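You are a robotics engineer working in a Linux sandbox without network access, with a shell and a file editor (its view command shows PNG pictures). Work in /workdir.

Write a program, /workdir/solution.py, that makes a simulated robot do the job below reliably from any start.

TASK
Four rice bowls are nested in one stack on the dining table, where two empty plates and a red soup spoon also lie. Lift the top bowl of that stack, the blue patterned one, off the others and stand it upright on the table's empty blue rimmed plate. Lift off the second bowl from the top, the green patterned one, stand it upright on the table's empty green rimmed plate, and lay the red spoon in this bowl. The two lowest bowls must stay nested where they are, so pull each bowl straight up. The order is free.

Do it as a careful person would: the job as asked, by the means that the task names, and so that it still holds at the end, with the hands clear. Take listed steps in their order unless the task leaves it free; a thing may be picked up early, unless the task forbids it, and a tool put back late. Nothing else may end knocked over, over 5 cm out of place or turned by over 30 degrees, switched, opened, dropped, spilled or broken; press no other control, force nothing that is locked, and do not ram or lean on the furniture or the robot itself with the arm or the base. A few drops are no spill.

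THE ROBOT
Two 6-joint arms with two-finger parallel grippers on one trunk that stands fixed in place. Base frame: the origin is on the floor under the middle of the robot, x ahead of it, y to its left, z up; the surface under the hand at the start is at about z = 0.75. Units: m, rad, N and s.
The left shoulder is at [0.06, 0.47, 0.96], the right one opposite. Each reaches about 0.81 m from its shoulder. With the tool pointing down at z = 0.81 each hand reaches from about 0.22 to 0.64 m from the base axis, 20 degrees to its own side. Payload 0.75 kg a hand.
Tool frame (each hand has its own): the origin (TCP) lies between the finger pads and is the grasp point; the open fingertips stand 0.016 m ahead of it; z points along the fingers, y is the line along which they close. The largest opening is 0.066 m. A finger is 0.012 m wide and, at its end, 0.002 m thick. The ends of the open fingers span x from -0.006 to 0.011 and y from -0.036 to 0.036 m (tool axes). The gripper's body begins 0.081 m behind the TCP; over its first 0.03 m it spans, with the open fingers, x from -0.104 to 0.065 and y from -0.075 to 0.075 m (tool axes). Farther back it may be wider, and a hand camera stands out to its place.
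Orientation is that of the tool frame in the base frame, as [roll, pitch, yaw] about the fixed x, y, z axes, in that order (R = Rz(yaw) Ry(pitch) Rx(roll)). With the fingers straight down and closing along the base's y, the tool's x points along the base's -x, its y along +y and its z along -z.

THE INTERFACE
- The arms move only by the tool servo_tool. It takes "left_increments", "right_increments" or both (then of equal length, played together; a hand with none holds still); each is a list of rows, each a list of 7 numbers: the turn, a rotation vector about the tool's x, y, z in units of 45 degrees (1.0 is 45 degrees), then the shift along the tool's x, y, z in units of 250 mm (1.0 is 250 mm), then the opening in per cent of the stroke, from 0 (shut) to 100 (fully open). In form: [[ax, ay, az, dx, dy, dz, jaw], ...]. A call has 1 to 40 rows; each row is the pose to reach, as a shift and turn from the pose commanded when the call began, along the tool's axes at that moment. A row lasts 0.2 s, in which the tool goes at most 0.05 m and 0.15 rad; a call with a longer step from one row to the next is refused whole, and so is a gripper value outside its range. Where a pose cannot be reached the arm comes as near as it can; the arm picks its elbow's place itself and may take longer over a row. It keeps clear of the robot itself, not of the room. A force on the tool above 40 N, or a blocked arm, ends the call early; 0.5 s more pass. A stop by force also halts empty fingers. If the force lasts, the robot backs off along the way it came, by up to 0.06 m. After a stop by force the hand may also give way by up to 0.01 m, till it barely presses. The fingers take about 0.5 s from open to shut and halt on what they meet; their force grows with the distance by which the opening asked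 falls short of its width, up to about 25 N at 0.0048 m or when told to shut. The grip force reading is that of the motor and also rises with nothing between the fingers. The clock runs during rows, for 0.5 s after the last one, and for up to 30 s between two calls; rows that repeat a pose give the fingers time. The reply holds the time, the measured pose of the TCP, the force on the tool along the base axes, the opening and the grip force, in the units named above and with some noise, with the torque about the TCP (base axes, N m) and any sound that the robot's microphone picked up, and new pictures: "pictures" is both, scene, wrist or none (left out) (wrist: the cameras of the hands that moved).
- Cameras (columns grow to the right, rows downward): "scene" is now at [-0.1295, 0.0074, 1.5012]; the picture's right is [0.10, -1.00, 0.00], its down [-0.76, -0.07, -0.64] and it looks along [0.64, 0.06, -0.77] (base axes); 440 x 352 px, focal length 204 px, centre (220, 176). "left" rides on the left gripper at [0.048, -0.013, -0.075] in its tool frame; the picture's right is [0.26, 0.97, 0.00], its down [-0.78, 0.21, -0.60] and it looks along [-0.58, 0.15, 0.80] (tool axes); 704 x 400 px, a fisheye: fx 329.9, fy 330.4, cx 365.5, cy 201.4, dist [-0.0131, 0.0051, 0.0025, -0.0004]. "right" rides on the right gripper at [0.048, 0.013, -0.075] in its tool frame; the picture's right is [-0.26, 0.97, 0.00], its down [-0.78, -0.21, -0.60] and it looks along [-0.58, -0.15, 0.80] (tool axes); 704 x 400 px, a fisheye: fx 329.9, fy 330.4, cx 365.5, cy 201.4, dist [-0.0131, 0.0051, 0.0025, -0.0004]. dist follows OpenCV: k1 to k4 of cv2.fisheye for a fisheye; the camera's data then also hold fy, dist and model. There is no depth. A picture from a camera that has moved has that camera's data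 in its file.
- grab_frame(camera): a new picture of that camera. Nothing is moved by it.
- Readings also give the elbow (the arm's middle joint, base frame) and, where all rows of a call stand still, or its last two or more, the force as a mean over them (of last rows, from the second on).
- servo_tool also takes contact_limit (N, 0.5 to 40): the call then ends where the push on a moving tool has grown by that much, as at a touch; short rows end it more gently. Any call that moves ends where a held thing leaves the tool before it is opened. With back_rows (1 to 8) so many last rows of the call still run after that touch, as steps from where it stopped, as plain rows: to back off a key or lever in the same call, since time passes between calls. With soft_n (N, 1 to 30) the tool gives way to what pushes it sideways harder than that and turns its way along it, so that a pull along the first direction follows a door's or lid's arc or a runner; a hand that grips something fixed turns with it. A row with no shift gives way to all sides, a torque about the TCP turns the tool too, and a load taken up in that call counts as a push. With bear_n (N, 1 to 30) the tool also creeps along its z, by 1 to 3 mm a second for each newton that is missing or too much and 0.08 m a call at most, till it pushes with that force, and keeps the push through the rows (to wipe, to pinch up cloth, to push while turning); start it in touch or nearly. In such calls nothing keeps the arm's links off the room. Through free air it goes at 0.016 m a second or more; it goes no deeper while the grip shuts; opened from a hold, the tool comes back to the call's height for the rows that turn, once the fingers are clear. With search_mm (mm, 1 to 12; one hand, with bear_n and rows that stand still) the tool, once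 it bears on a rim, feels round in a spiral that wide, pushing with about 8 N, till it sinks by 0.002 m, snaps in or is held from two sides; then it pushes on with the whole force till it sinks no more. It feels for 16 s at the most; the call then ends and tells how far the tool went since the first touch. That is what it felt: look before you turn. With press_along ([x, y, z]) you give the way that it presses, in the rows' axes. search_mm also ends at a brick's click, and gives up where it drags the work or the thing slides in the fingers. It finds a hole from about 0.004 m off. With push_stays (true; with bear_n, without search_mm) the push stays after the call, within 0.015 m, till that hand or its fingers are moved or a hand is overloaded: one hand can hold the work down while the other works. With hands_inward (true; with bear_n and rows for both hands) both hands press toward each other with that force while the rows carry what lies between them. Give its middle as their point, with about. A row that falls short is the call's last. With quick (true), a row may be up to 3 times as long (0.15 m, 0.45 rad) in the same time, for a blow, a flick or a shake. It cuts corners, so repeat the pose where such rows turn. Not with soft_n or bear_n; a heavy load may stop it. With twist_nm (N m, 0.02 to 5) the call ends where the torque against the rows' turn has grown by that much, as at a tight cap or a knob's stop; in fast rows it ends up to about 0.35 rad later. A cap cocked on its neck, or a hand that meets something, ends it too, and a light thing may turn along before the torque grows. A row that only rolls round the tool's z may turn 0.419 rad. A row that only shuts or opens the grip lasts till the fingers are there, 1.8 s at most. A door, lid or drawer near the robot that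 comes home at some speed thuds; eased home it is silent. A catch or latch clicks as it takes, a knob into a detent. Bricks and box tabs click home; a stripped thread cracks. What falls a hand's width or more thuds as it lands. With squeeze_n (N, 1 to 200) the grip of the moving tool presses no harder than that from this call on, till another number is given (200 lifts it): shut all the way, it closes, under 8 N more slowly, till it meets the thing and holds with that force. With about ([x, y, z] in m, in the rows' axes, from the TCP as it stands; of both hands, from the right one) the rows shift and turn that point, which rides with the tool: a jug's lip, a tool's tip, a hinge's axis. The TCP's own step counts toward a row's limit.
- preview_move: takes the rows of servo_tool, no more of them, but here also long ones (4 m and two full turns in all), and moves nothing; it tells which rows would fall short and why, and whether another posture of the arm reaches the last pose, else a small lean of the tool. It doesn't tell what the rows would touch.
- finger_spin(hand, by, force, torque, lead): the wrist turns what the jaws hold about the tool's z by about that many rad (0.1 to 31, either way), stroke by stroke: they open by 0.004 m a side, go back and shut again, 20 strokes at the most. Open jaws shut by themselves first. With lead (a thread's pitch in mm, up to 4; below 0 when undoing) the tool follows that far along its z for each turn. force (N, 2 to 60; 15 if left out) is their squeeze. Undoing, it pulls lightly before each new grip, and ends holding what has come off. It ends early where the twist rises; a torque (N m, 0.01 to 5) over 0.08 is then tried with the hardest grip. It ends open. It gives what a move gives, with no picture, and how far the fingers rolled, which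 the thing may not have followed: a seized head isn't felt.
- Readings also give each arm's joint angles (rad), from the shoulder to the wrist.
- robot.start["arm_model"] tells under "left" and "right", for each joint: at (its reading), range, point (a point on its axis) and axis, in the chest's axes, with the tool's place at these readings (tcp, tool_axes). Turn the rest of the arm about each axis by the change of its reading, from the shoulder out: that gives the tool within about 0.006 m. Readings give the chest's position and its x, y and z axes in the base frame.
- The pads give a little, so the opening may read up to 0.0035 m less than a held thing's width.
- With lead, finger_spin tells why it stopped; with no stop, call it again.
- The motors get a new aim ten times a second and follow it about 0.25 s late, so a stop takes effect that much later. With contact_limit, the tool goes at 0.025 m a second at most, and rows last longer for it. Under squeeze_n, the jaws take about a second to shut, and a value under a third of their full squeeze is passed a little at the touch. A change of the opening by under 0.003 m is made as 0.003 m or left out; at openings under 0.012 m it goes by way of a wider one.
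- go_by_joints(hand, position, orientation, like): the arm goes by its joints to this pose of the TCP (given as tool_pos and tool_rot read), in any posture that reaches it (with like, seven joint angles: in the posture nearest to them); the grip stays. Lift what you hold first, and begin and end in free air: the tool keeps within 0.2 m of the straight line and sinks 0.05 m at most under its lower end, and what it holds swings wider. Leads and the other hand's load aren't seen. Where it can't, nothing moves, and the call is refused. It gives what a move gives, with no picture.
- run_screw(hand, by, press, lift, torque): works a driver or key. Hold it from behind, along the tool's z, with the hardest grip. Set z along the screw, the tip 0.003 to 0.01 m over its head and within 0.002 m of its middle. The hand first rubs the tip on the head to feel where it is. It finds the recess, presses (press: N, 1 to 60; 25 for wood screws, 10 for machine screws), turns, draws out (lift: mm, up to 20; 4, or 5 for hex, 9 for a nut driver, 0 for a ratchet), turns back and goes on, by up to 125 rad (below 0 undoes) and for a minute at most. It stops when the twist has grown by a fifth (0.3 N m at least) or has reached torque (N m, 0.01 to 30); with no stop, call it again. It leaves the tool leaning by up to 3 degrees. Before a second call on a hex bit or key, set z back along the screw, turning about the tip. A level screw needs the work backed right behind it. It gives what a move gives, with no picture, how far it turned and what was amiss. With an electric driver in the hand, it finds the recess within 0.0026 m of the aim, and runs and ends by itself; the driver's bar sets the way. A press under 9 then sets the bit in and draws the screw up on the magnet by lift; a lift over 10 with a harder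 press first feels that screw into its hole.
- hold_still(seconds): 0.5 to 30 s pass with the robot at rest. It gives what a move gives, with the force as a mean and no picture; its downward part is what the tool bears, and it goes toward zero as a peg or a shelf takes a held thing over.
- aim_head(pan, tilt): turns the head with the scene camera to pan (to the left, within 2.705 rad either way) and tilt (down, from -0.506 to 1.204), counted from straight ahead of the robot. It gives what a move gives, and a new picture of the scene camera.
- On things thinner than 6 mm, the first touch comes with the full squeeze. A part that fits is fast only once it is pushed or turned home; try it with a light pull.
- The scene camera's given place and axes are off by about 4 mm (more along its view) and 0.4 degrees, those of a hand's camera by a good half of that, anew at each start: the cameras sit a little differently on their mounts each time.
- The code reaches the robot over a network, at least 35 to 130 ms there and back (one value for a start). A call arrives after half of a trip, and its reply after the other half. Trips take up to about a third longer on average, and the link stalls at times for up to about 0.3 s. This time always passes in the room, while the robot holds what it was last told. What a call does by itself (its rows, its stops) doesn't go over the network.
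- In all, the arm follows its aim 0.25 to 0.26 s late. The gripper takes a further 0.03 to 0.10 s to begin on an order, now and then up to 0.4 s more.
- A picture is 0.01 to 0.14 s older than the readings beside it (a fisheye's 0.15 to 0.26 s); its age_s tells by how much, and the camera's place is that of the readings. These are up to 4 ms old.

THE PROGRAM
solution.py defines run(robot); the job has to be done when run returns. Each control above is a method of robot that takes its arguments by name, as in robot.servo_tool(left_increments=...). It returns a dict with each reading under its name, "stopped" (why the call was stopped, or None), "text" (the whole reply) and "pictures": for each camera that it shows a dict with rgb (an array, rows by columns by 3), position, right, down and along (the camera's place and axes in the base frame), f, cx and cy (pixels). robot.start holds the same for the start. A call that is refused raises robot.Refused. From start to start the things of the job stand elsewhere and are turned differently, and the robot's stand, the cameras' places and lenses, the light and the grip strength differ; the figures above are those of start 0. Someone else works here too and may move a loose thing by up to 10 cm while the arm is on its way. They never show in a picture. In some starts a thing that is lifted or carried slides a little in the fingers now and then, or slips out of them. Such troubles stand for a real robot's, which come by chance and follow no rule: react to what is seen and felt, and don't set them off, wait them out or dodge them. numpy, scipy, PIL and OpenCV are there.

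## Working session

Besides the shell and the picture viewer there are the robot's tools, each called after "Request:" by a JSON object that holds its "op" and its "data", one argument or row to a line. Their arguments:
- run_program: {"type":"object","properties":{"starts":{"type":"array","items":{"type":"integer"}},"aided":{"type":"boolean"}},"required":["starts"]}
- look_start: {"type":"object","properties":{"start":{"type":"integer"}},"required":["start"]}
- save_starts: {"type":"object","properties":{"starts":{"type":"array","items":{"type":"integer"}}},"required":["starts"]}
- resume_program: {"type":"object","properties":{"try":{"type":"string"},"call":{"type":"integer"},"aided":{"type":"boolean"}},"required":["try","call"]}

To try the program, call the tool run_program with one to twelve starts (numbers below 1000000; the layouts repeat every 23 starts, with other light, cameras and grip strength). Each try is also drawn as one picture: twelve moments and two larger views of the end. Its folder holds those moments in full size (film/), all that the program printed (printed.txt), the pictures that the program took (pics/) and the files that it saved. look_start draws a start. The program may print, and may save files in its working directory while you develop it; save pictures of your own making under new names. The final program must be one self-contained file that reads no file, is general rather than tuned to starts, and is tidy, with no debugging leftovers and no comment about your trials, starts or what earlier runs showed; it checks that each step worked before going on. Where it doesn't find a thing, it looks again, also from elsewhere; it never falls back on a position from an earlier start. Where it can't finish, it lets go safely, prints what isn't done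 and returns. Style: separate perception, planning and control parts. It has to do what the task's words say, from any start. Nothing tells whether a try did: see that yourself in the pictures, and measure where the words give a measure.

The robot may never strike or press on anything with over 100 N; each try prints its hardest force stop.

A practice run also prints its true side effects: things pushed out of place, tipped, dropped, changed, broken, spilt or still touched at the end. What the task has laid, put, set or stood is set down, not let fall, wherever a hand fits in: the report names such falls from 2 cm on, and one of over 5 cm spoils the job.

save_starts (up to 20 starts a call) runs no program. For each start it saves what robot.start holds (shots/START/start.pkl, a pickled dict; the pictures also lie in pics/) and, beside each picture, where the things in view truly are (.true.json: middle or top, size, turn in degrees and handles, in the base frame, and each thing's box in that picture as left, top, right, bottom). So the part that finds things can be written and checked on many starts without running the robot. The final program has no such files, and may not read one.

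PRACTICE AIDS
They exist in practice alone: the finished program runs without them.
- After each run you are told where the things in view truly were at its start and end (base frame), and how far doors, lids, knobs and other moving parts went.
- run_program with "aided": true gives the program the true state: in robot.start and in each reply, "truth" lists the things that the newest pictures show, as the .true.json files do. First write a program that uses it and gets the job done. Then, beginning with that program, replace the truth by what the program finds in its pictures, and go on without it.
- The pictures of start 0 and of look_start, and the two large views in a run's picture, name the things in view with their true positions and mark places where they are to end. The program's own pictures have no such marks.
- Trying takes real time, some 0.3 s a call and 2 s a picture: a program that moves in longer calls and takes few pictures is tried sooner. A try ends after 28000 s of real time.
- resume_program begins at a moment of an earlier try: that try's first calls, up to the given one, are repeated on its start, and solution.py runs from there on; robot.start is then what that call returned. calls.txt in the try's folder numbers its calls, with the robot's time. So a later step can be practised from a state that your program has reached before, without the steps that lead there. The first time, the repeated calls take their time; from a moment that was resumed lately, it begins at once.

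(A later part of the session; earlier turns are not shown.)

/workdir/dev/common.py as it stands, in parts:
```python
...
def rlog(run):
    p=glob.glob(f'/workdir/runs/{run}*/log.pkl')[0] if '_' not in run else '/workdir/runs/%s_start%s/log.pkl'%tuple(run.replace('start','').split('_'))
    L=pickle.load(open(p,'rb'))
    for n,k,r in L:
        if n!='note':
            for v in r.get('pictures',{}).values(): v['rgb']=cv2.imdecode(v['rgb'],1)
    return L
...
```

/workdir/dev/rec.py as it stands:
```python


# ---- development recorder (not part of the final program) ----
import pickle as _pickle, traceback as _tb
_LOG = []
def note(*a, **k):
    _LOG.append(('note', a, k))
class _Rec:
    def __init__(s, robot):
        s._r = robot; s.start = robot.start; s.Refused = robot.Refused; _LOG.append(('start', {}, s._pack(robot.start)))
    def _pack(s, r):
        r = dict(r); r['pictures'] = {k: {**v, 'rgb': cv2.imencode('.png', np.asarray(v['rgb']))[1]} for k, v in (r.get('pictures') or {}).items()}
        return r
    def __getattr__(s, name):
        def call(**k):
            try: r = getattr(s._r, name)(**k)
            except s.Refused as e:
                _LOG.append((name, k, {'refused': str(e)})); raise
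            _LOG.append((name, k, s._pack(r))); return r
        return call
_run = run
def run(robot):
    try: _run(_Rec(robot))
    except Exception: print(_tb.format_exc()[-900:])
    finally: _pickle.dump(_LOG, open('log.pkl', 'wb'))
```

Request:
{"op": "run_program", "data": {
  "starts": [18,7,22,2],
  "aided": true
}}

```text
start 18: the program ran to its end; ended at 254 s after 132 calls; force stops 0; side effects: guest bowl red tipped; guest bowl red was dropped, not set down; guest bowl red was to be left alone; picture: runs/034_start18/film.png
truly, at the start (base frame, m): blue flower rice bowl middle [0.37, 0.01, 0.81], turned 89.0 degrees; blue rimmed side plate middle [0.365, -0.155, 0.761], turned 90.0 degrees; green flower rice bowl middle [0.37, 0.01, 0.789], turned 90.0 degrees; green rimmed side plate middle [0.361, 0.183, 0.761], turned -99.0 degrees; melamine soup spoon middle [0.489, -0.058, 0.763], turned -95.0 degrees; red blessing rice bowl middle [0.37, 0.01, 0.8], turned 90.0 degrees; brown blessing rice bowl middle [0.37, 0.01, 0.779], turned 90.0 degrees; red lacquer chopstick middle [0.42, 0.296, 0.753], turned -180.0 degrees; red lacquer chopstick middle [0.42, 0.31, 0.753], turned -180.0 degrees; china soup spoon middle [0.378, -0.26, 0.763], turned -180.0 degrees; gas can lock lever middle [0.557, -0.082, 0.803], slid to 0.0 (shut 0.0, open 0.025); cassette stove knob middle [0.559, -0.14, 0.79], turned to 0.0 degrees (shut 0.0, open 160.0); clay hot pot middle [0.7, 0.02, 0.89], turned 180.0 degrees; green sauce dish middle [0.5, -0.29, 0.76], turned 90.0 degrees; brown sauce dish middle [0.5, 0.51, 0.76], turned 90.0 degrees; china soup spoon middle [0.378, 0.54, 0.763], turned -180.0 degrees
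truly, at the end (base frame, m): blue flower rice bowl middle [0.37, -0.156, 0.784], turned 97.0 degrees; blue rimmed side plate middle [0.365, -0.155, 0.761], turned 90.0 degrees; green flower rice bowl middle [0.369, 0.002, 0.789], turned 87.0 degrees; green rimmed side plate middle [0.361, 0.183, 0.761], turned -99.0 degrees; melamine soup spoon middle [0.489, -0.058, 0.763], turned -95.0 degrees; red blessing rice bowl middle [0.257, 0.109, 0.036], turned -136.0 degrees; brown blessing rice bowl middle [0.369, 0.002, 0.779], turned 87.0 degrees; china soup spoon middle [0.378, -0.26, 0.763], turned -180.0 degrees; red lacquer chopstick middle [0.42, 0.31, 0.753], turned -180.0 degrees; red lacquer chopstick middle [0.42, 0.296, 0.753], turned -180.0 degrees; bamboo chopstick middle [0.42, -0.49, 0.753], turned -180.0 degrees; bamboo chopstick middle [0.42, -0.504, 0.753], turned -180.0 degrees; green sauce dish middle [0.5, -0.29, 0.76], turned 90.0 degrees; china soup spoon middle [0.378, 0.54, 0.763], turned -180.0 degrees; brown sauce dish middle [0.5, 0.51, 0.76], turned 90.0 degrees; soy sauce cap middle [0.65, -0.52, 0.905], turned 110.0 degrees
truly, parts that move: gas can lock lever slides from 0 (shut) to 25 (open) mm: 0 at the start, 0 to 0 on the way, 0 at the end; cassette stove knob turns from 0 (shut) to 160 (open) degrees: 0 at the start, 0 to 0 on the way, 0 at the end
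Trouble: the right hand lost its hold; the bowl is looked for and taken again.
Trouble: the right hand lost its hold; the bowl is looked for and taken again.
Stopped: the bowl that slipped is not found or not got hold of.
Not done: the green bowl upright on the green rimmed plate.
Not done: the red spoon in the green bowl.

start 7: the program ran to its end; ended at 260 s after 180 calls; force stops 0; side effects: guest bowl red was to be left alone; picture: runs/034_start7/film.png
truly, at the start (base frame, m): blue flower rice bowl middle [0.42, 0.01, 0.81], turned 90.0 degrees; blue rimmed side plate middle [0.415, -0.155, 0.761], turned 90.0 degrees; green flower rice bowl middle [0.42, 0.01, 0.789], turned 90.0 degrees; green rimmed side plate middle [0.407, 0.175, 0.761], turned 98.0 degrees; melamine soup spoon middle [0.559, -0.027, 0.763], turned -103.0 degrees; red blessing rice bowl middle [0.42, 0.01, 0.8], turned 90.0 degrees; brown blessing rice bowl middle [0.42, 0.01, 0.779], turned 90.0 degrees; china soup spoon middle [0.428, -0.26, 0.763], turned -180.0 degrees; gas can lock lever middle [0.607, -0.082, 0.803], slid to 0.0 (shut 0.0, open 0.025); cassette stove knob middle [0.609, -0.14, 0.79], turned to 0.0 degrees (shut 0.0, open 160.0); green sauce dish middle [0.55, -0.29, 0.76], turned 90.0 degrees; red lacquer chopstick middle [0.47, 0.296, 0.753], turned -180.0 degrees; red lacquer chopstick middle [0.47, 0.31, 0.753], turned -180.0 degrees; stove gas cartridge middle [0.755, -0.142, 0.855], turned -90.0 degrees; clay hot pot middle [0.75, 0.02, 0.89], turned -180.0 degrees
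truly, at the end (base frame, m): blue flower rice bowl middle [0.412, -0.16, 0.784], turned 89.0 degrees; blue rimmed side plate middle [0.415, -0.155, 0.761], turned 90.0 degrees; green flower rice bowl middle [0.418, 0.005, 0.789], turned 89.0 degrees; green rimmed side plate middle [0.407, 0.175, 0.761], turned 98.0 degrees; melamine soup spoon middle [0.392, -0.006, 0.802], turned -149.0 degrees; red blessing rice bowl middle [0.412, -0.16, 0.794], turned 89.0 degrees; brown blessing rice bowl middle [0.418, 0.005, 0.779], turned 89.0 degrees; red lacquer chopstick middle [0.47, 0.31, 0.753], turned -180.0 degrees; red lacquer chopstick middle [0.47, 0.296, 0.753], turned -180.0 degrees; china soup spoon middle [0.428, -0.26, 0.763], turned -180.0 degrees; bamboo chopstick middle [0.47, -0.49, 0.753], turned -180.0 degrees; bamboo chopstick middle [0.47, -0.504, 0.753], turned -180.0 degrees; china soup spoon middle [0.428, 0.54, 0.763], turned -180.0 degrees; green sauce dish middle [0.55, -0.29, 0.76], turned 90.0 degrees; brown sauce dish middle [0.55, 0.51, 0.76], turned 90.0 degrees; cassette stove knob middle [0.609, -0.14, 0.79], turned to 0.0 degrees (shut 0.0, open 160.0)
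truly, parts that move: gas can lock lever slides from 0 (shut) to 25 (open) mm: 0 at the start, 0 to 0 on the way, 0 at the end; cassette stove knob turns from 0 (shut) to 160 (open) degrees: 0 at the start, 0 to 0 on the way, 0 at the end
Trouble: test; the spoon is looked for again.
Trouble: test; the spoon is looked for again.
Trouble: test; the spoon is looked for again.
Trouble: test; the spoon is looked for again.

start 22: the program ran to its end; ended at 99 s after 64 calls; force stops 0; side effects: guest bowl red was to be left alone; picture: runs/034_start22/film.png
truly, at the start (base frame, m): blue flower rice bowl middle [0.37, -0.04, 0.81], turned 90.0 degrees; blue rimmed side plate middle [0.365, -0.205, 0.761], turned 90.0 degrees; green flower rice bowl middle [0.37, -0.04, 0.789], turned 90.0 degrees; green rimmed side plate middle [0.377, 0.135, 0.761], turned -175.0 degrees; melamine soup spoon middle [0.503, -0.059, 0.763], turned -12.0 degrees; red blessing rice bowl middle [0.37, -0.04, 0.8], turned 90.0 degrees; brown blessing rice bowl middle [0.37, -0.04, 0.779], turned 90.0 degrees; gas can lock lever middle [0.557, -0.132, 0.803], slid to 0.0 (shut 0.0, open 0.025); china soup spoon middle [0.378, -0.31, 0.763], turned -180.0 degrees; cassette stove knob middle [0.559, -0.19, 0.79], turned to 0.0 degrees (shut 0.0, open 160.0); green sauce dish middle [0.5, -0.34, 0.76], turned 90.0 degrees; red lacquer chopstick middle [0.42, 0.246, 0.753], turned -180.0 degrees; red lacquer chopstick middle [0.42, 0.26, 0.753], turned -180.0 degrees; stove gas cartridge middle [0.705, -0.192, 0.855], turned -90.0 degrees; clay hot pot middle [0.7, -0.03, 0.89], turned 180.0 degrees; cassette stove middle [0.7, -0.07, 0.802], turned -90.0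 degrees
truly, at the end (base frame, m): blue flower rice bowl middle [0.364, -0.209, 0.784], turned 90.0 degrees; blue rimmed side plate middle [0.365, -0.205, 0.761], turned 90.0 degrees; green flower rice bowl middle [0.368, -0.043, 0.789], turned 91.0 degrees; green rimmed side plate middle [0.377, 0.135, 0.761], turned -175.0 degrees; melamine soup spoon middle [0.478, -0.001, 0.763], turned -9.0 degrees; red blessing rice bowl middle [0.364, -0.209, 0.794], turned 90.0 degrees; brown blessing rice bowl middle [0.368, -0.043, 0.779], turned 91.0 degrees; gas can lock lever middle [0.557, -0.132, 0.803], slid to 0.0 (shut 0.0, open 0.025); cassette stove knob middle [0.559, -0.19, 0.79], turned to 0.0 degrees (shut 0.0, open 160.0); clay hot pot middle [0.7, -0.03, 0.89], turned 180.0 degrees; cassette stove middle [0.7, -0.07, 0.802], turned -90.0 degrees; stove gas cartridge middle [0.705, -0.192, 0.855], turned -90.0 degrees; china soup spoon middle [0.378, -0.31, 0.763], turned -180.0 degrees; red lacquer chopstick middle [0.42, 0.26, 0.753], turned -180.0 degrees; red lacquer chopstick middle [0.42, 0.246, 0.753], turned -180.0 degrees; china soup spoon middle [0.378, 0.49, 0.763], turned -180.0 degrees
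truly, parts that move: gas can lock lever slides from 0 (shut) to 25 (open) mm: 0 at the start, 0 to 0 on the way, 0 at the end; cassette stove knob turns from 0 (shut) to 160 (open) degrees: 0 at the start, 0 to 0 on the way, 0 at the end
Spoon: the right arm cannot reach [ 0.3  -0.35  1.03].
While withdrawing: the right arm cannot reach [ 0.3  -0.35  1.03].
While withdrawing: the right arm cannot reach [ 0.3  -0.35  1.03].
Not done: the red spoon in the green bowl.

start 2: the program ran to its end; ended at 203 s after 133 calls; force stops 0; side effects: guest bowl red was to be left alone; picture: runs/034_start2/film.png
truly, at the start (base frame, m): blue flower rice bowl middle [0.42, 0.01, 0.81], turned 90.0 degrees; blue rimmed side plate middle [0.415, -0.155, 0.761], turned 90.0 degrees; green flower rice bowl middle [0.42, 0.01, 0.789], turned 90.0 degrees; green rimmed side plate middle [0.415, 0.18, 0.761], turned 90.0 degrees; melamine soup spoon middle [0.542, 0.058, 0.763], turned -87.0 degrees; red blessing rice bowl middle [0.42, 0.01, 0.8], turned 90.0 degrees; brown blessing rice bowl middle [0.42, 0.01, 0.779], turned 90.0 degrees; red lacquer chopstick middle [0.47, 0.296, 0.753], turned -180.0 degrees; red lacquer chopstick middle [0.47, 0.31, 0.753], turned -180.0 degrees; china soup spoon middle [0.428, -0.26, 0.763], turned -180.0 degrees; gas can lock lever middle [0.607, -0.082, 0.803], slid to 0.0 (shut 0.0, open 0.025); cassette stove knob middle [0.609, -0.14, 0.79], turned to 0.0 degrees (shut 0.0, open 160.0); green sauce dish middle [0.55, -0.29, 0.76], turned 90.0 degrees; clay hot pot middle [0.75, 0.02, 0.89], turned 180.0 degrees; china soup spoon middle [0.428, 0.54, 0.763], turned -180.0 degrees; brown sauce dish middle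 [0.55, 0.51, 0.76], turned 90.0 degrees
truly, at the end (base frame, m): blue flower rice bowl middle [0.412, -0.161, 0.784], turned 89.0 degrees; blue rimmed side plate middle [0.415, -0.155, 0.761], turned 90.0 degrees; green flower rice bowl middle [0.418, 0.004, 0.789], turned 90.0 degrees; green rimmed side plate middle [0.415, 0.18, 0.761], turned 90.0 degrees; melamine soup spoon middle [0.423, -0.022, 0.801], turned -79.0 degrees; red blessing rice bowl middle [0.412, -0.161, 0.794], turned 89.0 degrees; brown blessing rice bowl middle [0.418, 0.004, 0.779], turned 90.0 degrees; china soup spoon middle [0.428, -0.26, 0.763], turned -180.0 degrees; red lacquer chopstick middle [0.47, 0.31, 0.753], turned -180.0 degrees; red lacquer chopstick middle [0.47, 0.296, 0.753], turned -180.0 degrees; bamboo chopstick middle [0.47, -0.49, 0.753], turned -180.0 degrees; bamboo chopstick middle [0.47, -0.504, 0.753], turned -180.0 degrees; china soup spoon middle [0.428, 0.54, 0.763], turned -180.0 degrees; green sauce dish middle [0.55, -0.29, 0.76], turned 90.0 degrees; brown sauce dish middle [0.55, 0.51, 0.76], turned 90.0 degrees; cassette stove knob middle [0.609, -0.14, 0.79], turned to 0.0 degrees (shut 0.0, open 160.0)
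truly, parts that move: gas can lock lever slides from 0 (shut) to 25 (open) mm: 0 at the start, 0 to 0 on the way, 0 at the end; cassette stove knob turns from 0 (shut) to 160 (open) degrees: 0 at the start, 0 to 0 on the way, 0 at the end
no drop place
Trouble: test; the spoon is looked for again.
no drop place
Trouble: test; the spoon is looked for again.
```

```bash
cd /workdir/dev; python3 - <<'E'
from common import *
np.set_printoptions(precision=3)
L=rlog('034_18')
for i,(n,k,r) in enumerate(L):
    if n=='note':
        if k[0] in('shut','carry','set','fallen','loose shut'): print(i,k[0],{a:b for a,b in r.items()})
    elif r.get('stopped'):
        print(i,r['stopped'][:60],len(k.get('right_increments',[])),r['right_tool_pos'],[(t['name'][:4],t['centre'],t['tilt']) for t in r.get('truth',[]) if 'rice' in t['name']])
        for j in range(i+1,i+4):
            if L[j][0]!='note': print('    ',j,L[j][0],L[j][2].get('right_tool_pos'),[(t['name'][:4],t['centre'],t['tilt']) for t in L[j][2].get('truth',[]) if t['name'].startswith('red bl')])
L=rlog('034_22')
for i,(n,k,r) in list(enumerate(L))[86:]:
    if n=='note': print(i,k,{a:b for a,b in r.items() if a in('q','p','cost','err')})
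    elif n=='servo_tool': print(i,list(k),r['right_tool_pos'],r['right_tool_rot'],r['right_joint angles'])
print(L[0][2]['arm_model']['right']['range'])
E
```

```text
31 shut {'err': array([-0.001, -0.   ,  0.   ]), 'opening': 0.003}
32 stopped in row 7 (right hand): the held thing left the tool; 7 [0.3523, -0.0484, 0.8648] [('blue', [0.369, 0.008, 0.81], 0), ('gree', [0.37, 0.008, 0.789], 0), ('red ', [0.37, 0.008, 0.8], 0), ('brow', [0.37, 0.008, 0.779], 0)]
     33 servo_tool [0.3522, -0.0482, 0.8649] [('red ', [0.37, 0.008, 0.8], 0)]
     34 servo_tool [0.3521, -0.0483, 0.8647] [('red ', [0.37, 0.008, 0.8], 0)]
     35 servo_tool [0.3523, -0.0481, 0.9468] [('red ', [0.37, 0.008, 0.8], 0)]
54 fallen {'p': array([0.366, 0.002, 0.836]), 'tilt': 8, 'nested': True}
71 shut {'err': array([ 0.   ,  0.001, -0.   ]), 'opening': 0.0026}
73 carry {'yaw': 0}
79 set {'err': array([0.002, 0.001, 0.005])}
104 shut {'err': array([ 0., -0.,  0.]), 'opening': 0.0026}
106 carry {'yaw': 0}
107 stopped in row 10 (right hand): the held thing left the tool 13 [0.3488, -0.1541, 0.9069] [('blue', [0.37, -0.156, 0.784], 0), ('gree', [0.369, 0.002, 0.789], 0), ('red ', [0.215, 0.129, 0.08], 20), ('brow', [0.369, 0.002, 0.779], 0)]
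     108 servo_tool [0.3489, -0.1541, 0.9068] [('red ', [0.257, 0.109, 0.036], 52)]
     109 servo_tool [0.3488, -0.1541, 0.9067] [('red ', [0.257, 0.109, 0.036], 52)]
     110 servo_tool [0.3486, -0.154, 0.9508] [('red ', [0.257, 0.109, 0.036], 52)]
87 ('look', 'right') {}
88 ('spoon',) {'q': [('S', 85, 86), ('O', 81, 96)], 'p': array([ 0.505, -0.052,  0.75 ]), 'err': array([-0.,  0., -0.])}
89 ['right_increments'] [0.4814, -0.062, 0.8343] [-3.04, -0.304, -0.01] [0.82, 0.77, 0.0, 1.175, -0.192, 0.923, -2.231]
91 ('look', 'right') {}
92 ('spoon',) {'q': [('S', 84, 84), ('O', 78, 89)], 'p': array([ 0.505, -0.052,  0.75 ]), 'err': array([-0.   ,  0.   , -0.001])}
93 ['right_increments'] [0.4937, -0.0617, 0.7958] [-3.049, -0.302, -0.014] [0.806, 0.867, 0.0, 1.126, -0.201, 0.881, -2.231]
95 ('look', 'right') {}
96 ('spoon',) {'q': [('S', 8, 40), ('O', 12, 59)], 'p': 0, 'err': array([0., 0., 0.])}
97 ['right_increments'] [0.4608, -0.0715, 0.8913] [-3.056, -0.3, -0.011] [0.841, 0.632, 0.0, 1.229, -0.195, 1.026, -2.225]
99 ('look', 'right') {}
100 ('spoon',) {'q': [('S', 67, 68), ('O', 57, 70)], 'p': array([0.481, 0.006, 0.75 ]), 'err': array([ 0., -0., -0.])}
101 ('plan', 'left') {'cost': np.float64(0.78)}
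102 ['right_increments'] [0.4619, -0.0691, 0.9492] [-3.058, -0.297, -0.011] [0.843, 0.597, 0.0, 1.091, -0.178, 1.197, -2.258]
103 ['right_increments'] [0.4624, -0.069, 0.9508] [-3.056, -0.3, -0.01] [0.843, 0.595, 0.0, 1.089, -0.18, 1.197, -2.258]
[[-3.05433, 3.05433], [-1.81514, 1.22173], [0.0, 0.0], [0.03491, 3.10669], [-3.05433, 3.05433], [-1.8326, 2.19911], [-3.05433, 3.05433]]
```

```bash
cd /workdir && ls && ls src dev dev/x && wc -l src/*.py && cat dev/mk.sh
```

```text
__pycache__
dev
pics
runs
shots
solution.py
src
start0
dev:
a1.py
a2.py
a3.py
a4.py
a5.py
a6.py
a7.py
a8.py
a9.py
b1.py
b10.py
b11.py
b12.py
b13.py
b14.py
b15.py
b16.py
b2.py
b3.py
b4.py
b5.py
b6.py
b7.py
b8.py
b9.py
build.sh
carry.py
common.py
e1.py
e2.py
e3.py
e4.py
ed.py
f1.py
fing.py
fing2.py
fing3.py
fm_left.png
fm_right.png
g1.py
g2.py
geo.py
kin.py
lib0.py
mk.sh
pic.py
r1.py
r10.py
r11.py
r2.py
r3.py
r4.py
r5.py
r6.py
r7.py
r8.py
r9.py
rec.py
res.py
s1.py
s2.py
s3.py
s4.py
sc0.png
sc1.png
show.py
sp.py
src_ctx3
src_ctx4
src_ctx5
v.png
w0.png
w1.png
x

dev/x:
arm.py
e10.py
e11.py
e12.py
e5.py
e6.py
e7.py
e8.py
e9.py
p3b.py
t.py

src:
p0.py
p1.py
p2.py
p3.py
p4.py
p5.py
p6.py
p7.py
p8.py
   29 src/p0.py
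  151 src/p1.py
  128 src/p2.py
  375 src/p3.py
  167 src/p4.py
  269 src/p5.py
  190 src/p6.py
  380 src/p7.py
  145 src/p8.py
 1834 total
#!/bin/bash
# usage: mk.sh [extra files]  -> development build with the recorder
cd /workdir; cat src/p?.py "$@" dev/rec.py > solution.py; python3 -m py_compile solution.py && wc -l solution.py
```

```bash
cd /workdir && cat src/p0.py src/p1.py
```

```text
import copy
import itertools

import cv2
import numpy as np
from scipy.ndimage import gaussian_filter1d, map_coordinates, maximum_filter
from scipy.optimize import minimize
from scipy.spatial.transform import Rotation

# The task calls the green bowl the second from the top and wants the two lowest left nested. Where
# the green one is the third, both cannot hold. With True, the bowl over it is lifted aside and
# afterwards nested in the lowest one; with False, the job stops after the blue bowl.
MAY_LIFT_COVERING_BOWL = True

TABLE_Z = 0.75
WORK_AREA = ((0.24, 0.68), (-0.42, 0.42))
UP = np.array([0.0, 0.0, 1.0])

BOWL_COUNT = 4
BOWL_RADIUS = 0.0567
BOWL_HEIGHT = 0.0567
BOWL_PITCH = 0.0106
BOWL_BODY = ((0.054, 0.046), (0.0505, 0.034), (0.046, 0.022), (0.036, 0.013), (0.024, 0.0))
BAND_DEPTH = 0.005
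PLATE_RADIUS = 0.0797
PLATE_HEIGHT = 0.0205
PLATE_FLOOR = 0.0055
FINGER_TIP = 0.016
MAX_OPENING = 0.066


# ======================================================================================
# Geometry
# ======================================================================================

def turn(rotvec):
    """Rotation matrix of a rotation vector."""
    return cv2.Rodrigues(np.array(rotvec, dtype=float))[0]


def rotvec_of(matrix):
    return Rotation.from_matrix(matrix).as_rotvec()


def unit(vector):
    vector = np.asarray(vector, dtype=float)
    return vector / np.maximum(np.linalg.norm(vector, axis=-1, keepdims=True), 1e-12)


def heading(angle):
    """Level unit vector at this angle from the base's x."""
    return np.array([np.cos(angle), np.sin(angle), 0.0])


def bearing(vector):
    return np.arctan2(vector[1], vector[0])


def level_distance(a, b):
    return float(np.hypot(a[0] - b[0], a[1] - b[1]))


def nearest_rotation(matrix):
    u, _, v = np.linalg.svd(np.asarray(matrix, dtype=float))
    return u @ v


def circle(radius, height, count=120):
    angle = np.arange(count) * 2 * np.pi / count
    return np.column_stack([radius * np.cos(angle), radius * np.sin(angle), np.full(count, height)])


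class Pose:
    """A frame: its origin p and its axes, the columns of R."""

    def __init__(self, p=(0.0, 0.0, 0.0), R=None):
        self.p = np.array(p, dtype=float)
        self.R = np.eye(3) if R is None else np.array(R, dtype=float)

    def __matmul__(self, other):
        return Pose(self.p + self.R @ other.p, self.R @ other.R)

    def inverse(self):
        return Pose(-self.R.T @ self.p, self.R.T)

    def to_outer(self, points):
        return np.asarray(points) @ self.R.T + self.p

    def to_inner(self, points):
        return (np.asarray(points) - self.p) @ self.R

    def shifted(self, shift):
        return Pose(self.p + shift, self.R)

    def nudged(self, twist, about=None):
        """Turned by twist[3:], about a point or its own origin, and shifted by twist[:3], in outer axes."""
        R, about = turn(twist[3:]), self.p if about is None else about
        return Pose(about + R @ (self.p - about) + twist[:3], R @ self.R)

    def twist_to(self, other):
        return np.concatenate([other.p - self.p, rotvec_of(other.R @ self.R.T)])


class Lens:
    """Pinhole or fisheye projection of one picture."""

    def __init__(self, picture):
        self.focal = np.array([picture["f"], picture.get("fy", picture["f"])])
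        self.centre = np.array([picture["cx"], picture["cy"]], dtype=float)
        self.dist = np.array(picture["dist"]) if picture.get("model") == "fisheye" else None
        if self.dist is None:
            self.centre -= 0.5

    def _stretch(self, angle):
        k, a2 = self.dist, angle * angle
        return 1 + a2 * (k[0] + a2 * (k[1] + a2 * (k[2] + a2 * k[3])))

    def pixels(self, points):
        if self.dist is None:
            return points[..., :2] / np.maximum(points[..., 2:], 1e-6) * self.focal + self.centre
        off_axis = np.hypot(points[..., 0], points[..., 1]) + 1e-12
        angle = np.minimum(np.arctan2(off_axis, points[..., 2]), 1.6)
        scale = angle * self._stretch(angle) / off_axis
        return points[..., :2] * scale[..., None] * self.focal + self.centre

    def rays(self, pixels):
        flat = (np.asarray(pixels, dtype=float) - self.centre) / self.focal
        if self.dist is None:
            return unit(np.concatenate([flat, np.ones_like(flat[..., :1])], axis=-1))
        stretched = np.linalg.norm(flat, axis=-1, keepdims=True) + 1e-12
        angle = stretched
        for _ in range(5):
            angle = stretched / self._stretch(angle)
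        return np.concatenate([flat * np.sin(angle) / stretched, np.cos(angle)], axis=-1)


class Kinematics:
    """One arm's chain of joints, as the robot describes it at the start."""

    def __init__(self, start, side):
        model = start["arm_model"][side]
        chest = Pose(start["chest position"], nearest_rotation(np.array(start["chest axes"]).T))
        self.moving = [i for i, axis in enumerate(model["axis"]) if np.any(axis)]
        self.home = np.array(model["at"])[self.moving]
        self.limits = np.array(model["range"])[self.moving]
        self.points = chest.to_outer(np.array(model["point"])[self.moving])
        self.axes = unit(np.array(model["axis"])[self.moving]) @ chest.R.T
        self.tool = chest @ Pose(model["tcp"], nearest_rotation(np.array(model["tool_axes"]).T))
        self.shoulder = self.points[1]
        self.wrist = self.tool.to_inner(self.points[4])  # in the tool frame

    def chain(self, joints):
        """The tool's pose, and a point on each joint's axis with that axis."""
        R, shift = np.eye(3), np.zeros(3)
        points, axes = np.empty((6, 3)), np.empty((6, 3))
        for i in range(6):
            points[i], axes[i] = R @ self.points[i] + shift, R @ self.axes[i]
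            R = R @ turn(self.axes[i] * (joints[i] - self.home[i]))
            shift = points[i] - R @ self.points[i]
        return Pose(shift, R) @ self.tool, points, axes

    def forward(self, joints):
        return self.chain(joints)[0]

    def jacobian(self, joints):
        tool, points, axes = self.chain(joints)
        return tool, np.vstack([np.cross(axes, tool.p - points).T, axes.T])

    def inverse(self, goal, seed):
        """Joints near the seed that give this pose, or None."""
        joints = np.array(seed, dtype=float)
        for _ in range(40):
            tool, J = self.jacobian(joints)
            error = tool.twist_to(goal)
            if np.abs(error).max() < 2e-5:
                return joints
            step = np.linalg.solve(J.T @ J + 1e-5 * np.eye(6), J.T @ error)
            joints = joints + step * min(1.0, 0.4 / np.abs(step).max())
            joints = np.clip(joints, self.limits[:, 0], self.limits[:, 1])
        return None
```

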